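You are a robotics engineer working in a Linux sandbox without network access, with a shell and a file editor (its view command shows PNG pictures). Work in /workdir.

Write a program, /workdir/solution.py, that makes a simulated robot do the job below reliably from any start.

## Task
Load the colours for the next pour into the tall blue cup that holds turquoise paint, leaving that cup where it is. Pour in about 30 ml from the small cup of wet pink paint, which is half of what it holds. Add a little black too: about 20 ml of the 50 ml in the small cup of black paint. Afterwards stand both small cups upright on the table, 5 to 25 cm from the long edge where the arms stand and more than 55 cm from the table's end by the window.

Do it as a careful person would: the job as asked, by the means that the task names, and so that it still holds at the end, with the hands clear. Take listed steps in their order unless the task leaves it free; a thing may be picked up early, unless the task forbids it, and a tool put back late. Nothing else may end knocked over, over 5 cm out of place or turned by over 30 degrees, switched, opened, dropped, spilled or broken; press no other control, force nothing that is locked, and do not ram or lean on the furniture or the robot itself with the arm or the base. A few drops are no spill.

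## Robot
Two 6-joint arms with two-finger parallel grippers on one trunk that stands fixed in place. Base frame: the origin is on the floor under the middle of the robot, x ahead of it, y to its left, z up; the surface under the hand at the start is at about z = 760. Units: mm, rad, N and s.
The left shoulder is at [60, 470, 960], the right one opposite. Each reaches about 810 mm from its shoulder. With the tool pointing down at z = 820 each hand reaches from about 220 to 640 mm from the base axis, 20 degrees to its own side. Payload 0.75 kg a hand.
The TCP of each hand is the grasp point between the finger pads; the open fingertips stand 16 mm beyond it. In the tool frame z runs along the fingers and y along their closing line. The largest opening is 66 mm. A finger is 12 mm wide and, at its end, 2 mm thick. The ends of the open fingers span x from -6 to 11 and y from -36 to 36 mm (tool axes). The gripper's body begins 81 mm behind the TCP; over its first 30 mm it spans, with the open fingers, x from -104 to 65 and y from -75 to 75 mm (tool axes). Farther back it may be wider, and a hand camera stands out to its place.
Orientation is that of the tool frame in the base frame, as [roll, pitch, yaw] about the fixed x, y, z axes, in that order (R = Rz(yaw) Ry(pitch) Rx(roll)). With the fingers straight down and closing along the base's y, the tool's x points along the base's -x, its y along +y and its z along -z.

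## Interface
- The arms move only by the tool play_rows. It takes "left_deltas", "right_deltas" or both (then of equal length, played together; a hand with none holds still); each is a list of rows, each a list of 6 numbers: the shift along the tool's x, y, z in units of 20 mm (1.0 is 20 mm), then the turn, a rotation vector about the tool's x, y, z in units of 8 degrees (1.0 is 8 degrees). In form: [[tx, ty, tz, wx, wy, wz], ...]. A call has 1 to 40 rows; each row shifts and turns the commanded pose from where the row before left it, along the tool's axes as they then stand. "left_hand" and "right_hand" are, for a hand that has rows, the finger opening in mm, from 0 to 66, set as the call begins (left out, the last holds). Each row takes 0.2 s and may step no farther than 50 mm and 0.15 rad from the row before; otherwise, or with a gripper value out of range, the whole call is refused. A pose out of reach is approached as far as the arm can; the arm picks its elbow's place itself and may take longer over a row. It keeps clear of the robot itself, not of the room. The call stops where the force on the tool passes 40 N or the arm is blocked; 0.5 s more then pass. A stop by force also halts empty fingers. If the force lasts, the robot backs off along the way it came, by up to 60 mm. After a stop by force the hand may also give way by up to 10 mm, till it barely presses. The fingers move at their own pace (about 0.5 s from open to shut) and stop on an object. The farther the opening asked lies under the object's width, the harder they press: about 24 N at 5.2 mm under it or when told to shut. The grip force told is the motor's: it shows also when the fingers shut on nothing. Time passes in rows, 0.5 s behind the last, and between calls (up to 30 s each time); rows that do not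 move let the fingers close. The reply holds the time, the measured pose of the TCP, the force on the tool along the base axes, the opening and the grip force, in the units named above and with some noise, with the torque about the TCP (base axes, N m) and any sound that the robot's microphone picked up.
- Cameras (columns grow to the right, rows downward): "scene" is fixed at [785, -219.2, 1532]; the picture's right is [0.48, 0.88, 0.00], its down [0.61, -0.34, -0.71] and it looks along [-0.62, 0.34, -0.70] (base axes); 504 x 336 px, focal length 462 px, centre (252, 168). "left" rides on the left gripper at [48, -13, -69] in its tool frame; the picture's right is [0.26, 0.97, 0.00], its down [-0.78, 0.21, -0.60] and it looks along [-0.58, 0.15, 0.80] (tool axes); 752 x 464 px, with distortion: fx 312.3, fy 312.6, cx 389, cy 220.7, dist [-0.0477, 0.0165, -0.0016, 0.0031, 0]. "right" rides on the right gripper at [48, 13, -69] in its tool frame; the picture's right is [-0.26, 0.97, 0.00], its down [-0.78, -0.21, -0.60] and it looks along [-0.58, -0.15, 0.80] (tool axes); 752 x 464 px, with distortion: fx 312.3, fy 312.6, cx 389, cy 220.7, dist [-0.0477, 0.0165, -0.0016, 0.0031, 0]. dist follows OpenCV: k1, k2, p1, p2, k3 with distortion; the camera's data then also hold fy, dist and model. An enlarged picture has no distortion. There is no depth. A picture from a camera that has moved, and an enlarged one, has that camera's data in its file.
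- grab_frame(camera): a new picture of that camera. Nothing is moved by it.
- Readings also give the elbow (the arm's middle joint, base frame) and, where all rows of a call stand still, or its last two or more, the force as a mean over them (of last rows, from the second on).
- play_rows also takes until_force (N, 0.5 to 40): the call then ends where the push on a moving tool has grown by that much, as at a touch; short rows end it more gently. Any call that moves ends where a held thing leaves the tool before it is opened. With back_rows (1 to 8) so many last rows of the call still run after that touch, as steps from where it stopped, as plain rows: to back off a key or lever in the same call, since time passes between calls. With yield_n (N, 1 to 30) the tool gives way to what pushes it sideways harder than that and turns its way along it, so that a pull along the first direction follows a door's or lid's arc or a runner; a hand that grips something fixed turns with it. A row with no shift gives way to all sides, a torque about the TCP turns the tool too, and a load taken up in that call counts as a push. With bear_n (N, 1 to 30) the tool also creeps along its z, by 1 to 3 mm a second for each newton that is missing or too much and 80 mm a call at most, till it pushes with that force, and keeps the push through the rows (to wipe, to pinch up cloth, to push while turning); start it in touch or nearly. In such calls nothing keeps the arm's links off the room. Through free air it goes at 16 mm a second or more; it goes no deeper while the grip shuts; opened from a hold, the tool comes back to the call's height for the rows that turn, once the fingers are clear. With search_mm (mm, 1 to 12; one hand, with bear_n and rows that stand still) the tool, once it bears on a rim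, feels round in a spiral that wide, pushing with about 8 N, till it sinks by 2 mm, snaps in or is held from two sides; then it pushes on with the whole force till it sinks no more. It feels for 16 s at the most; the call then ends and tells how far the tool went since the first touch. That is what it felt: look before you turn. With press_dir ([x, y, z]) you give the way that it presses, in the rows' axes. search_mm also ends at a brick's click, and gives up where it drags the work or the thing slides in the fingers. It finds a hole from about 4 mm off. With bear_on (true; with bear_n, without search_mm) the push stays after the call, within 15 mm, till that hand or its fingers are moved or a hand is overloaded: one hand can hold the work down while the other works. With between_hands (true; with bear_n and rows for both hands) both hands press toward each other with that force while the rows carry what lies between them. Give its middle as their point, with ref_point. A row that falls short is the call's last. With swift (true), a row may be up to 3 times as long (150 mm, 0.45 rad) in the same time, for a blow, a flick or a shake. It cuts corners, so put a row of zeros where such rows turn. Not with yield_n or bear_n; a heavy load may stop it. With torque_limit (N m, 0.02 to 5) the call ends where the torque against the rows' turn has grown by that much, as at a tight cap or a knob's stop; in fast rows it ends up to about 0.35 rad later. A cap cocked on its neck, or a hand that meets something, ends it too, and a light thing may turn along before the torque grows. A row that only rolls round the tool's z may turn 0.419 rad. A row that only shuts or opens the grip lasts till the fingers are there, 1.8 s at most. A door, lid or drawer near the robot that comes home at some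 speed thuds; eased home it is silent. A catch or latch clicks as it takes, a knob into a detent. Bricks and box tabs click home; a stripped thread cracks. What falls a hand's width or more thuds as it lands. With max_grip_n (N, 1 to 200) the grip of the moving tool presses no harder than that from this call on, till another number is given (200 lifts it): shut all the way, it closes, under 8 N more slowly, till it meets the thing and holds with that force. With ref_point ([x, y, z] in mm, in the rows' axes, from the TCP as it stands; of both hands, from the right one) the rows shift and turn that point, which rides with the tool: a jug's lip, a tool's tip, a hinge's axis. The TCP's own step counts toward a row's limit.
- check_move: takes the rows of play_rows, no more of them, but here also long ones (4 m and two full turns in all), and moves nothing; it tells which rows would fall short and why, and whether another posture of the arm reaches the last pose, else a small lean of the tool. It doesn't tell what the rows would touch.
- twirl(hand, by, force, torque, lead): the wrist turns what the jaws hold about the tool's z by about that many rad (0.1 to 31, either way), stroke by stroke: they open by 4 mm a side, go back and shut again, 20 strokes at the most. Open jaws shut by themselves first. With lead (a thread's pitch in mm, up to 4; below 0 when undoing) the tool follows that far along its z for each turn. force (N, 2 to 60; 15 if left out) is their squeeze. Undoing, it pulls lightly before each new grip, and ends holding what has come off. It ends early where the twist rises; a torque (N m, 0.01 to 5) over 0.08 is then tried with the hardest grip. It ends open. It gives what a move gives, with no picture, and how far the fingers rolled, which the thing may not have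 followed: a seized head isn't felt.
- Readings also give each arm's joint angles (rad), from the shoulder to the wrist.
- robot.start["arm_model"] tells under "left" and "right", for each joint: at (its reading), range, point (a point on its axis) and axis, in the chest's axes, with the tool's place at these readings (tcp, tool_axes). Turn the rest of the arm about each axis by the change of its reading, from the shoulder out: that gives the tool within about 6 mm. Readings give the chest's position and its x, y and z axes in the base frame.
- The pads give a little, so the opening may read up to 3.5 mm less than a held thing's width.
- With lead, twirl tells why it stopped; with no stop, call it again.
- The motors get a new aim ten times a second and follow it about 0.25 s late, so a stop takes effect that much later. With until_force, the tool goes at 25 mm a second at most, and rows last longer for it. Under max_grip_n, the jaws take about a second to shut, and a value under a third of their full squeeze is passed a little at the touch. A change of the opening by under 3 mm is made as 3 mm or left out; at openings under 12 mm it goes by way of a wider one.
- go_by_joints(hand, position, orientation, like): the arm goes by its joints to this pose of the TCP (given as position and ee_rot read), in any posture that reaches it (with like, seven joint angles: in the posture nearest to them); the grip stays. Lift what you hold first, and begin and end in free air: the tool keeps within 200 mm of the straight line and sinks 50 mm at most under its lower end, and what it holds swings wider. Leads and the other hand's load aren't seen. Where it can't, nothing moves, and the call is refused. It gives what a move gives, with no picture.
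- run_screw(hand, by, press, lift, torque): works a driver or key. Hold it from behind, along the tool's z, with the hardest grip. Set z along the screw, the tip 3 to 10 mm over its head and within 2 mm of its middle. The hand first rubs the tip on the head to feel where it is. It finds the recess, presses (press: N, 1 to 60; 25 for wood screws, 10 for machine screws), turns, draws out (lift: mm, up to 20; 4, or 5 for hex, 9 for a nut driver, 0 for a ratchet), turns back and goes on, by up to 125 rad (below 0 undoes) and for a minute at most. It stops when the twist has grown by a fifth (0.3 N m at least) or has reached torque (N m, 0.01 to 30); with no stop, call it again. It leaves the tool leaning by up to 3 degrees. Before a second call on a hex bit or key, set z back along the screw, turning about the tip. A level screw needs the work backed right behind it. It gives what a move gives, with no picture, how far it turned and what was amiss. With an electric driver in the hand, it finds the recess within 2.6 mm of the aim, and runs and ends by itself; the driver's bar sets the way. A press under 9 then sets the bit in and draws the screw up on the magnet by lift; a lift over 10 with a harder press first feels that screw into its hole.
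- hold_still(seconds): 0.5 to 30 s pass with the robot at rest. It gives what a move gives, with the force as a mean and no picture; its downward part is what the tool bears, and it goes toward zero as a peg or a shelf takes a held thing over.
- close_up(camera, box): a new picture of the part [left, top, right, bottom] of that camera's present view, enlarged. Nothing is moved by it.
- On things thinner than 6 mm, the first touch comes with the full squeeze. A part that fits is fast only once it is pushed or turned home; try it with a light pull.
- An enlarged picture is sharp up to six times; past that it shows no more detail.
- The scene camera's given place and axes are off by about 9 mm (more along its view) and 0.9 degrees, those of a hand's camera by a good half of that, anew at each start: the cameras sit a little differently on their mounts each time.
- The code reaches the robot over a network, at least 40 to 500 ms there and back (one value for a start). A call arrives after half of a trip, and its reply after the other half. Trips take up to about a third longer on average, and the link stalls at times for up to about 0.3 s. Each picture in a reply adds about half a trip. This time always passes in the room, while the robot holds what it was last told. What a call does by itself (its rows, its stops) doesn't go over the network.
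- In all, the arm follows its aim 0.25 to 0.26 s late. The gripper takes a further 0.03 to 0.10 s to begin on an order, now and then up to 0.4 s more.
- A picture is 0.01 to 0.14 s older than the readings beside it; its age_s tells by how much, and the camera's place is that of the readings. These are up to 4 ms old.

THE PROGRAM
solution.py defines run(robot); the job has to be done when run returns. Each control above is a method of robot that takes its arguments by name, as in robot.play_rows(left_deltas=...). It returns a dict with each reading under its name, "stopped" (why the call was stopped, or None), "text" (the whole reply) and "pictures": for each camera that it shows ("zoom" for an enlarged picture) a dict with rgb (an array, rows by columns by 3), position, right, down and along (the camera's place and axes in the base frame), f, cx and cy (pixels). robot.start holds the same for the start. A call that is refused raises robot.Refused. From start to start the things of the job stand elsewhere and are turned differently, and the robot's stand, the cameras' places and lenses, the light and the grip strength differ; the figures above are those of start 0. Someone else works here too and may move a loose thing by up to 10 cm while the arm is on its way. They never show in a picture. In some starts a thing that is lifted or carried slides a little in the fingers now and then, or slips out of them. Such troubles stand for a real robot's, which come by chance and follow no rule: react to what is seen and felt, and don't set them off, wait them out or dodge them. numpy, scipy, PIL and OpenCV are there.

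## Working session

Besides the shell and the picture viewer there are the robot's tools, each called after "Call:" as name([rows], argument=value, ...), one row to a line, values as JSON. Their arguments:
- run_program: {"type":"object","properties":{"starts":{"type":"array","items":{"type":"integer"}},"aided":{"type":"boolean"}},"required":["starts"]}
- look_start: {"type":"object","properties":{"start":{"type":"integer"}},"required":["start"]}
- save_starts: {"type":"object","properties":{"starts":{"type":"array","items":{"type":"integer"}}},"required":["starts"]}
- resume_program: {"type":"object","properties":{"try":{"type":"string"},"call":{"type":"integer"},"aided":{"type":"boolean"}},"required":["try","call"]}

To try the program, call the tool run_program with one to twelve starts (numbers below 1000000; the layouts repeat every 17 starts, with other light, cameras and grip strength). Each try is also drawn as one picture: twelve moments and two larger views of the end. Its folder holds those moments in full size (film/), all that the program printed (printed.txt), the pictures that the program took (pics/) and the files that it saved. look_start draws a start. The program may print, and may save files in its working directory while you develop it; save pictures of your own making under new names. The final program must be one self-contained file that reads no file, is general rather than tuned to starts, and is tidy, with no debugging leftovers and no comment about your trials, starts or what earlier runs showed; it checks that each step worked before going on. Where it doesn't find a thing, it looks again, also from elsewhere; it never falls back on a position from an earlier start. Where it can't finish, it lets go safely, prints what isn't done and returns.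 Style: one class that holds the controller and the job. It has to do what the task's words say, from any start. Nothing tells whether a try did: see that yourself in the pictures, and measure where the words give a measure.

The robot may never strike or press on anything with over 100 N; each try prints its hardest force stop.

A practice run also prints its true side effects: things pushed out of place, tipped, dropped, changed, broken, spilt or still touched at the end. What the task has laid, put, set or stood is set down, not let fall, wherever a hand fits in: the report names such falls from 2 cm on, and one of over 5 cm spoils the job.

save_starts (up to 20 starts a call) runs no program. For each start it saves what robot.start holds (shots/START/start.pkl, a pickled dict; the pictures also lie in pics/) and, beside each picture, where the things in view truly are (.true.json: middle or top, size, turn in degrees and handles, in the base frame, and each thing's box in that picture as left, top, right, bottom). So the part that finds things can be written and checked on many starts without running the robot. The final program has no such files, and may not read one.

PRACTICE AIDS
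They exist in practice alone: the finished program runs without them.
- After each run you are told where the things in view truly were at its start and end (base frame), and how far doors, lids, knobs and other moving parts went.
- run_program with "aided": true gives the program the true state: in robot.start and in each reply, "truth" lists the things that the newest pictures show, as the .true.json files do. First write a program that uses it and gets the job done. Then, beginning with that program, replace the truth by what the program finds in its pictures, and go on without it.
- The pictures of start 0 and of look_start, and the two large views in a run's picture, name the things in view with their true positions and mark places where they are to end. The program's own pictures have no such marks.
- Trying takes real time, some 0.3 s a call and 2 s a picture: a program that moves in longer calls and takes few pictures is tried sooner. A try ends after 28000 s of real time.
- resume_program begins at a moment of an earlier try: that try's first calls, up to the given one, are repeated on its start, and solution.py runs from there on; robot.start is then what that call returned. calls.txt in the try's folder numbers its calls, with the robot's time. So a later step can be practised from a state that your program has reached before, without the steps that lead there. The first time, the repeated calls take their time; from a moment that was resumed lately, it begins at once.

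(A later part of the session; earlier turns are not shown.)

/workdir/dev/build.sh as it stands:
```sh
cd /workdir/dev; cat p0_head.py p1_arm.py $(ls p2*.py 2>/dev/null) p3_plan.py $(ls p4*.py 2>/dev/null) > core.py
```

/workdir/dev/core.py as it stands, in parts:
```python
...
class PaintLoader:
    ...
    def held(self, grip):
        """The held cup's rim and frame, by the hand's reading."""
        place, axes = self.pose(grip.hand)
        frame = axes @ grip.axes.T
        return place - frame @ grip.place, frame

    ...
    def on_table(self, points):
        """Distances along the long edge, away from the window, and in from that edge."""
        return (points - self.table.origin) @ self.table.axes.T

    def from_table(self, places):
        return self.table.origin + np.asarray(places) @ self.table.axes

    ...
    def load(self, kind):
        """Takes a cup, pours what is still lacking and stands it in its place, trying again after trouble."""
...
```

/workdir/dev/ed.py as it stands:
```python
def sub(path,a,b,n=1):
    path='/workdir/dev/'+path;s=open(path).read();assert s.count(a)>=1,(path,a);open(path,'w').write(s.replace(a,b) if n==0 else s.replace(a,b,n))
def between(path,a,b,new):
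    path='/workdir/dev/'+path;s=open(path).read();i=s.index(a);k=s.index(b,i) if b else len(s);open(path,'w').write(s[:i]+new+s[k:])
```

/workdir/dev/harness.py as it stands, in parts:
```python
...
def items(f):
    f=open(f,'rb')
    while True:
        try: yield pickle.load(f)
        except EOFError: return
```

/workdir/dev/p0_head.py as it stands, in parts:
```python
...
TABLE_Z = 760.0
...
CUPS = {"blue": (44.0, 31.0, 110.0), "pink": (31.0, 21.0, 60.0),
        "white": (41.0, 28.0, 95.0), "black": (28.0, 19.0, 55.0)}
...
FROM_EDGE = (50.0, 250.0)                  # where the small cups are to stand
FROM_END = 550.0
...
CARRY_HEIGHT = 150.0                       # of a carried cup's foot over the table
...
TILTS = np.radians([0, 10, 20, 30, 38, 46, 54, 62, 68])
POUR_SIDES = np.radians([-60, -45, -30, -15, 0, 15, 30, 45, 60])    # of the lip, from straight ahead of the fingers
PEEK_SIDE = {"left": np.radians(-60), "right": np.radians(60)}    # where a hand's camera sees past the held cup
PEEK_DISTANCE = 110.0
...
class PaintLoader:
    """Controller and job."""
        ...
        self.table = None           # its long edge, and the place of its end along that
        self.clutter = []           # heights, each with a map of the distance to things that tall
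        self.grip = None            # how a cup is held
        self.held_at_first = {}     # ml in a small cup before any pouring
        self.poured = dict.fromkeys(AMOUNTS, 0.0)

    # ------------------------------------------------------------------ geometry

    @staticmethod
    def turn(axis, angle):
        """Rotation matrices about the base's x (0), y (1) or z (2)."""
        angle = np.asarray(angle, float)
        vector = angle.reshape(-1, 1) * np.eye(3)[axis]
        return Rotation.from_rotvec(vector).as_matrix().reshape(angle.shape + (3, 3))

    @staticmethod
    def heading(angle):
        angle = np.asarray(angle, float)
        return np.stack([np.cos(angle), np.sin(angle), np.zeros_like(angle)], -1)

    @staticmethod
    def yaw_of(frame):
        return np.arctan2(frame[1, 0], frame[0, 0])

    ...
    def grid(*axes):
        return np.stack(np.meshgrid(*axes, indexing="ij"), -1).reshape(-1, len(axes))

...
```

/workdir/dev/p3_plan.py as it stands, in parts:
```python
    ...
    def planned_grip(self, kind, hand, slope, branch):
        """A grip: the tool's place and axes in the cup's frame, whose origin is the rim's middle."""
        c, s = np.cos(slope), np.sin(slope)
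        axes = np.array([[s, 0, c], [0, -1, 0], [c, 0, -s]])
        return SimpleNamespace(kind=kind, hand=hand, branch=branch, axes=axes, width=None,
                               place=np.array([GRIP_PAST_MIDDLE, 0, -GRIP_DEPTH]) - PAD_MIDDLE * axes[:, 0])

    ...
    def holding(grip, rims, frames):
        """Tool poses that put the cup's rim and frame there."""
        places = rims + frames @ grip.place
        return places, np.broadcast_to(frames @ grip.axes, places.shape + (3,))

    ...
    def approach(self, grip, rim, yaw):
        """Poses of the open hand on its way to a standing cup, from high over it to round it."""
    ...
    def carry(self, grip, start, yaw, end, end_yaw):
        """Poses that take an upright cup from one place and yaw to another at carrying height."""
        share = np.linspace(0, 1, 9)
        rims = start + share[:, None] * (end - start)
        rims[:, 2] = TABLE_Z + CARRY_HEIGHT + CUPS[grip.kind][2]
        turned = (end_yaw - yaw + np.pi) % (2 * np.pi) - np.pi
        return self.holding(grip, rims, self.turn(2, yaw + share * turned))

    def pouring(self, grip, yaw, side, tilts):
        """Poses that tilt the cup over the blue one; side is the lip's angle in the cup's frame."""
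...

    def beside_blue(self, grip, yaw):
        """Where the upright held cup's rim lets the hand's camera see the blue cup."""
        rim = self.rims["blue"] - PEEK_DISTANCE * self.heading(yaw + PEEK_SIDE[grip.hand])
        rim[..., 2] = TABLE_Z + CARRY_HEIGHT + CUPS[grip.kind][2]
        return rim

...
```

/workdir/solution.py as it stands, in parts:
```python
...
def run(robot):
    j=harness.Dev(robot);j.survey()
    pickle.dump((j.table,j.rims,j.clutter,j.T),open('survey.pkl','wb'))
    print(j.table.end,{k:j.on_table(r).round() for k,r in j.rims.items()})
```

View /workdir/tmp/a.png

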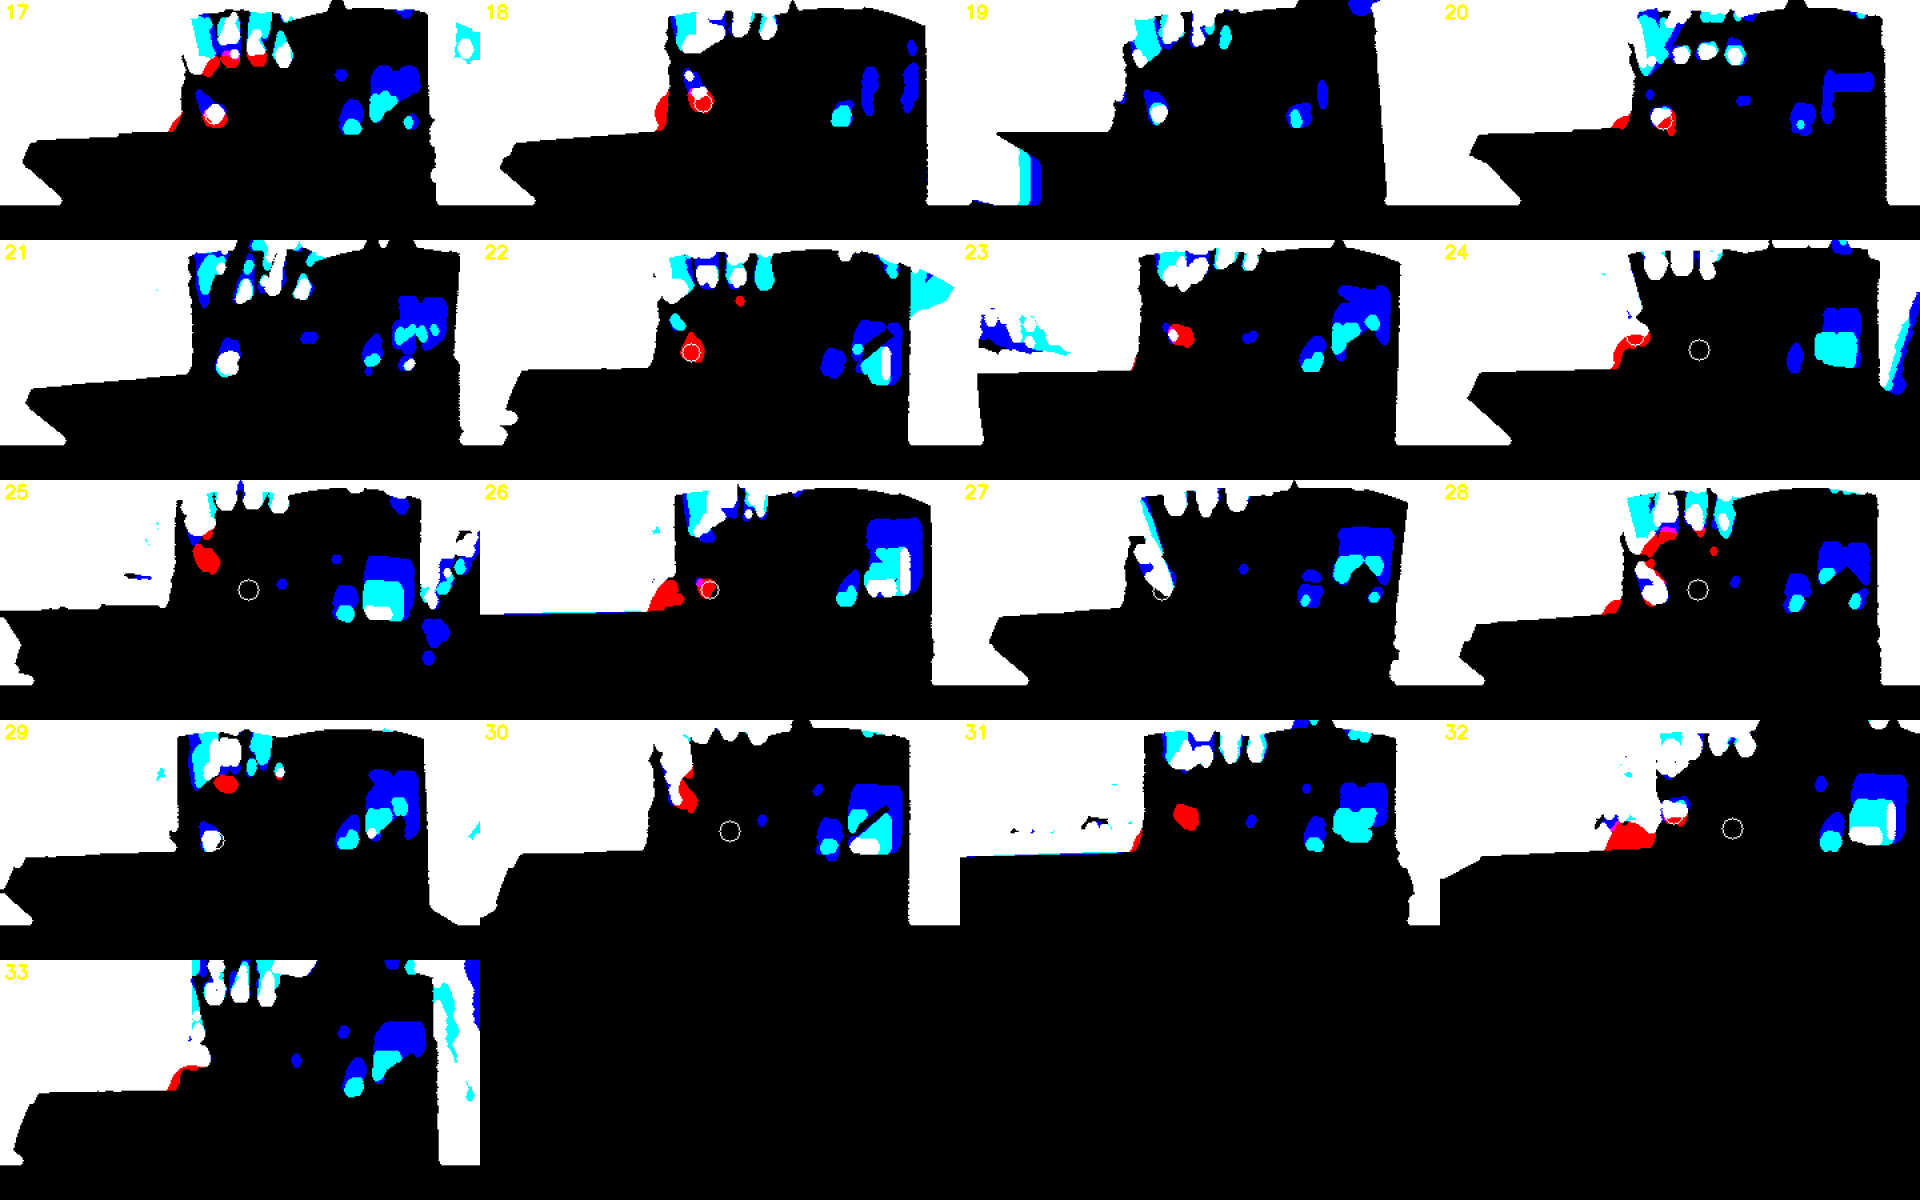

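```bash
cd /workdir/dev; python3 - <<'E'
from ed import *
between('p3_plan.py','    def beside_blue',None,'''    def pour_goals(self, grip):
        """For each yaw, the place beside the blue cup from which the hand sees it, and the best side to pour at."""
        over = np.append(self.rims["blue"][:2], TABLE_Z + CARRY_HEIGHT + CUPS[grip.kind][2])
        rims = over - np.linspace(PEEK_DISTANCE, 30, 3)[:, None] * self.heading(YAWS + PEEK_SIDE[grip.hand])[:, None]
        peek = self.ease(grip, *self.holding(grip, rims, self.turn(2, YAWS)[:, None]), True)
        eases = np.array([self.ease(grip, *self.pouring(grip, YAWS, side, TILTS), True, ["blue"]) for side in POUR_SIDES])
        eases, worths = np.minimum(eases, 2 * peek), -0.15 * POUR_SIDES**2
        best = np.where(eases > 0, np.sqrt(np.abs(eases)) + worths[:, None], -1).argmax(0)
        return SimpleNamespace(rims=rims[:, 0], yaws=YAWS, eases=eases[best, np.arange(len(YAWS))],
                               worths=worths[best], sides=POUR_SIDES[best])

    def stand_goals(self, grip, rims, worths):
        """These places to stand a cup at, each at many yaws."""
        which, yaws = self.grid(np.arange(len(rims)), YAWS[::3]).T
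        which = which.astype(int)
        return SimpleNamespace(rims=rims[which], yaws=yaws, worths=worths[which], sides=np.zeros(len(yaws)),
                               eases=self.ease(grip, *self.approach(grip, rims[which], yaws), False))

    def free_places(self, kind, step):
        """Places for a cup in the wanted strip, and their worth: well inside it, clear of the cups, and near."""
        home, least = self.rims[kind], self.table.end + FROM_END
        places = self.grid(least + np.arange(40, 700, step), np.arange(FROM_EDGE[0] + 25, FROM_EDGE[1] - 24, step))
        rims = self.from_table(places)
        rims[:, 2] = home[2]
        nearest = np.min([np.hypot(*(rims - rim)[:, :2].T) - CUPS[other][0] - CUPS[kind][0]
                          for other, rim in self.rims.items() if other != kind], 0)
        worths = (0.6 * np.minimum((places[:, 0] - least) / 80, 1) + 0.4 * np.minimum(nearest / 70, 1)
                  + 0.4 * np.minimum((100 - np.abs(places[:, 1] - np.mean(FROM_EDGE))) / 50, 1)
                  - np.linalg.norm(rims - home, axis=1) / 2000)
        return rims[nearest > 25], worths[nearest > 25]

    def plan_carry(self, grip, rim, yaws, eases, goals):
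        """The best goal to carry a cup to from one of these yaws, or None."""
        worst = np.minimum(eases[:, None], goals.eases)
        turned = np.abs(self.wrap(goals.yaws - yaws[:, None]))
        merits = np.sqrt(np.abs(worst)) + 0.1 * (eases[:, None] + goals.eases) + goals.worths - 0.05 * turned
        starts, ends = np.nonzero(worst > 0)
        best = None
        for i, j in sorted(zip(starts, ends), key=lambda pair: -merits[pair])[:400]:
            if best and merits[i, j] <= best.merit:
                break
            places, axes = self.carry(grip, rim, yaws[i], goals.rims[j], goals.yaws[j])
            ease = min(self.ease(grip, places[None], axes[None], True)[0], worst[i, j])
            merit = merits[i, j] - np.sqrt(worst[i, j]) + np.sqrt(abs(ease))
            if ease > 0 and (best is None or merit > best.merit):
                best = SimpleNamespace(merit=merit, grip=grip, yaw=yaws[i], goal=goals.rims[j],
                                       goal_yaw=goals.yaws[j], side=goals.sides[j])
        return best

    def plan_held(self, grip, goals):
        rim, frame = self.held(grip)
        return self.plan_carry(grip, rim, np.array([self.yaw_of(frame)]), np.ones(1), goals)

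    def plan_pick(self, kind, rim, goals_of):
        """The best way to take up a cup that stands there, for the goals that a grip has; or None."""
        plans = []
        for hand, slope, branch in itertools.product(self.shoulder, GRIP_SLOPES, (1, -1)):
            grip = self.planned_grip(kind, hand, np.radians(slope), branch)
            eases = self.ease(grip, *self.approach(grip, rim, YAWS), False)
            plan = self.plan_carry(grip, rim, YAWS, eases, goals_of(grip)) if eases.max() > 0 else None
            if plan:
                plan.merit -= 0.01 * abs(slope - GRIP_SLOPES[0])
                plans.append(plan)
        return max(plans, key=lambda plan: plan.merit, default=None)

    def handier_places(self, kind):
        """Places from which a cup is easy to pour, and how easy."""
        rims, _ = self.free_places(kind, 75.0)
        plans = [self.plan_pick(kind, rim, self.pour_goals) for rim in rims]
        merits = np.array([plan.merit if plan else 0.0 for plan in plans])
        return rims[merits > HANDY], merits[merits > HANDY]

''')
sub('p3_plan.py','''        turned = (end_yaw - yaw + np.pi) % (2 * np.pi) - np.pi
        return self.holding(grip, rims, self.turn(2, yaw + share * turned))''','''        return self.holding(grip, rims, self.turn(2, yaw + share * self.wrap(end_yaw - yaw)))''')
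sub('p0_head.py','''    @staticmethod
    def unit(''','''    @staticmethod
    def wrap(angle):
        return (angle + np.pi) % (2 * np.pi) - np.pi

    @staticmethod
    def unit(''')
sub('p0_head.py','POUR_SIDES =','''GRIP_SLOPES = (52, 46, 58)                 # of the fingers under the level, in degrees; the first is the best
YAWS = np.radians(np.arange(-180, 180, 5))
HANDY = 0.35                               # a plan of less merit is too tight
POUR_SIDES =''')
E
sh build.sh; cd ..; cat > tmp/pl.py <<'E'
import sys,time;sys.path.insert(0,'/workdir/dev')
from harness import *
import core
from multiprocessing import Pool
for a in sys.argv[1:]: exec('core.'+a)
def make(run):
    j=PaintLoader(SimpleNamespace(start=load(run)[0][3]));j.table,j.rims,j.clutter,T=pickle.load(open(run+'/survey2.pkl','rb'));return j
def say(p): return 'NONE' if p is None else f'{p.merit:.2f} {p.grip.hand[0]} sl {np.degrees(np.arcsin(p.grip.axes[0,0])):.0f} br {p.grip.branch} {np.degrees([p.yaw,p.goal_yaw,p.side]).round()}'
def one(run):
    j=make(run);o=run[-2:]+' '
    for k in ('pink','black'):
        t=time.time();p=j.plan_pick(k,j.rims[k],j.pour_goals);o+=f'| {k} {say(p)} {time.time()-t:.1f}s '
        if p is None or p.merit<.7:
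            t=time.time();H=j.handier_places(k);q=j.plan_pick(k,j.rims[k],lambda g:j.stand_goals(g,*H)) if len(H[0]) else None
            o+=f'RELAY n={len(H[0])} best {H[1].max(initial=0):.2f} {say(q)} {q and j.on_table(q.goal).round()} {time.time()-t:.1f}s'
    return o
if __name__=='__main__':
  with Pool(2) as p:
    for o in p.imap(one,sorted(glob.glob('/workdir/runs/01[23]_*'))): print(o)
E
export OMP_NUM_THREADS=1; python3 tmp/pl.py;  python3 tmp/pl.py PEEK_DISTANCE=30 | cut -c1-130
```

```text
17 | pink 1.19 l sl 52 br 1 [65. 45.  0.] 0.2s | black 0.90 l sl 46 br 1 [-90. -70. -15.] 0.3s 
18 | pink 1.08 l sl 52 br 1 [40.  5. 45.] 0.2s | black 0.84 l sl 52 br 1 [-40.  15.  30.] 0.2s 
19 | pink 1.16 r sl 52 br 1 [45. 45.  0.] 0.3s | black 1.21 r sl 52 br 1 [-55. -55.   0.] 0.3s 
20 | pink 1.08 l sl 52 br 1 [-70. -70. -15.] 0.2s | black 1.04 l sl 52 br 1 [-95. -70. -15.] 0.3s 
21 | pink 1.21 l sl 52 br 1 [-85. -85.   0.] 0.3s | black 1.08 l sl 52 br 1 [-90. -85.   0.] 0.3s 
22 | pink 1.12 l sl 52 br 1 [20. 20. 30.] 0.1s | black 0.55 l sl 46 br -1 [-95. -50.  60.] 0.3s RELAY n=19 best 1.15 2.32 l sl 52 br 1 [-100.  -90.    0.] [396.  75.] 2.7s
23 | pink 0.49 l sl 46 br 1 [  0. -20.  60.] 0.1s RELAY n=19 best 1.03 2.21 l sl 52 br 1 [-90. -90.   0.] [66. 75.] 1.7s| black 1.05 r sl 46 br 1 [ -5.   0. -45.] 0.1s 
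24 | pink 1.17 l sl 52 br 1 [25. 20. 30.] 0.1s | black 0.86 l sl 52 br 1 [-100.  -70.  -30.] 0.3s 
25 | pink 1.09 l sl 52 br 1 [40. 10. 45.] 0.1s | black 0.98 l sl 52 br 1 [-30.  15.  30.] 0.1s 
26 | pink 0.41 l sl 46 br -1 [-55. -55.  60.] 0.1s RELAY n=20 best 1.18 1.99 l sl 52 br 1 [-55. -75.   0.] [159. 150.] 2.6s| black 0.47 r sl 46 br 1 [90. 75. 60.] 0.3s RELAY n=21 best 1.18 2.32 l sl 52 br 1 [-95. -90.   0.] [159. 150.] 3.2s
27 | pink 1.17 l sl 52 br 1 [-90. -90. -30.] 0.1s | black 0.86 r sl 46 br 1 [-35.  10. -45.] 0.2s 
28 | pink 1.16 l sl 52 br 1 [-65. -85.   0.] 0.3s | black 0.94 l sl 58 br 1 [-135. -155.    0.] 0.4s 
29 | pink 1.10 l sl 46 br 1 [-85. -85. -30.] 0.2s | black 1.00 r sl 46 br 1 [95. 95. 45.] 0.2s 
30 | pink 1.11 l sl 52 br 1 [ 5.  5. 45.] 0.1s | black 0.87 l sl 52 br 1 [-40.  15.  30.] 0.2s 
31 | pink 0.96 r sl 52 br 1 [90. 80. 45.] 0.2s | black 1.11 r sl 52 br 1 [-10.  -5. -45.] 0.1s 
32 | pink 0.78 l sl 58 br 1 [55. 35. 15.] 0.2s | black 0.69 r sl 46 br 1 [  5.  20. -60.] 0.1s RELAY n=20 best 1.21 2.15 r sl 52 br 1 [105. 105.   0.] [-150.  150.] 4.3s
33 | pink 1.20 l sl 52 br 1 [45. 30. 15.] 0.1s | black 1.03 l sl 52 br 1 [-95. -75. -30.] 0.2s 
17 | pink 1.20 l sl 52 br 1 [-85. -85. -15.] 0.2s | black 1.10 l sl 52 br 1 [-90. -90. -15.] 0.2s 
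18 | pink 1.10 l sl 52 br 1 [-90. -85. -45.] 0.2s | black 0.84 l sl 52 br 1 [-40.  15.  30.] 0.2s 
19 | pink 1.16 r sl 52 br 1 [45. 45.  0.] 0.3s | black 1.21 r sl 52 br 1 [-55. -55.   0.] 0.3s 
20 | pink 1.20 l sl 52 br 1 [-80. -80. -15.] 0.2s | black 1.13 l sl 52 br 1 [-95. -80. -15.] 0.2s 
21 | pink 1.22 l sl 52 br 1 [-95. -95.   0.] 0.4s | black 1.09 l sl 52 br 1 [-90. -90.   0.] 0.4s 
22 | pink 1.12 l sl 52 br 1 [20. 20. 30.] 0.1s | black 0.87 l sl 52 br 1 [-95. -70. -45.] 0.2s 
23 | pink 0.49 l sl 46 br 1 [  0. -20.  60.] 0.1s RELAY n=19 best 1.04 2.21 l sl 52 br 1 [-90. -90.   0.] [66. 75.] 1.9s| black 1.
24 | pink 1.17 l sl 52 br 1 [-95. -95. -30.] 0.1s | black 1.16 l sl 52 br 1 [-100.  -95.  -30.] 0.2s 
25 | pink 1.11 l sl 52 br 1 [-85. -85. -45.] 0.1s | black 0.98 l sl 52 br 1 [-30.  15.  30.] 0.2s 
26 | pink 0.76 l sl 52 br 1 [-55. -85. -30.] 0.1s | black 1.10 l sl 52 br 1 [-95. -90. -30.] 0.2s 
27 | pink 1.17 l sl 52 br 1 [-100. -100.  -30.] 0.1s | black 0.86 r sl 46 br 1 [-35.  10. -45.] 0.2s 
28 | pink 1.16 l sl 52 br 1 [-65. -85.   0.] 0.3s | black 0.96 l sl 58 br 1 [-135. -135.    0.] 0.4s 
29 | pink 1.17 l sl 52 br 1 [-105. -105.  -30.] 0.1s | black 1.11 r sl 52 br 1 [100. 100.  45.] 0.2s 
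30 | pink 1.11 l sl 52 br 1 [ 5.  5. 45.] 0.1s | black 0.87 l sl 52 br 1 [-40.  15.  30.] 0.2s 
31 | pink 1.08 r sl 52 br 1 [90. 90. 45.] 0.2s | black 1.11 r sl 52 br 1 [85. 85. 45.] 0.1s 
32 | pink 0.78 l sl 58 br 1 [55. 35. 15.] 0.2s | black 0.69 r sl 46 br 1 [  5.  20. -60.] 0.1s RELAY n=20 best 1.20 2.15 r sl 52 b
33 | pink 1.20 l sl 52 br 1 [35. 35. 15.] 0.2s | black 1.10 l sl 52 br 1 [-95. -95. -15.] 0.2s 
```

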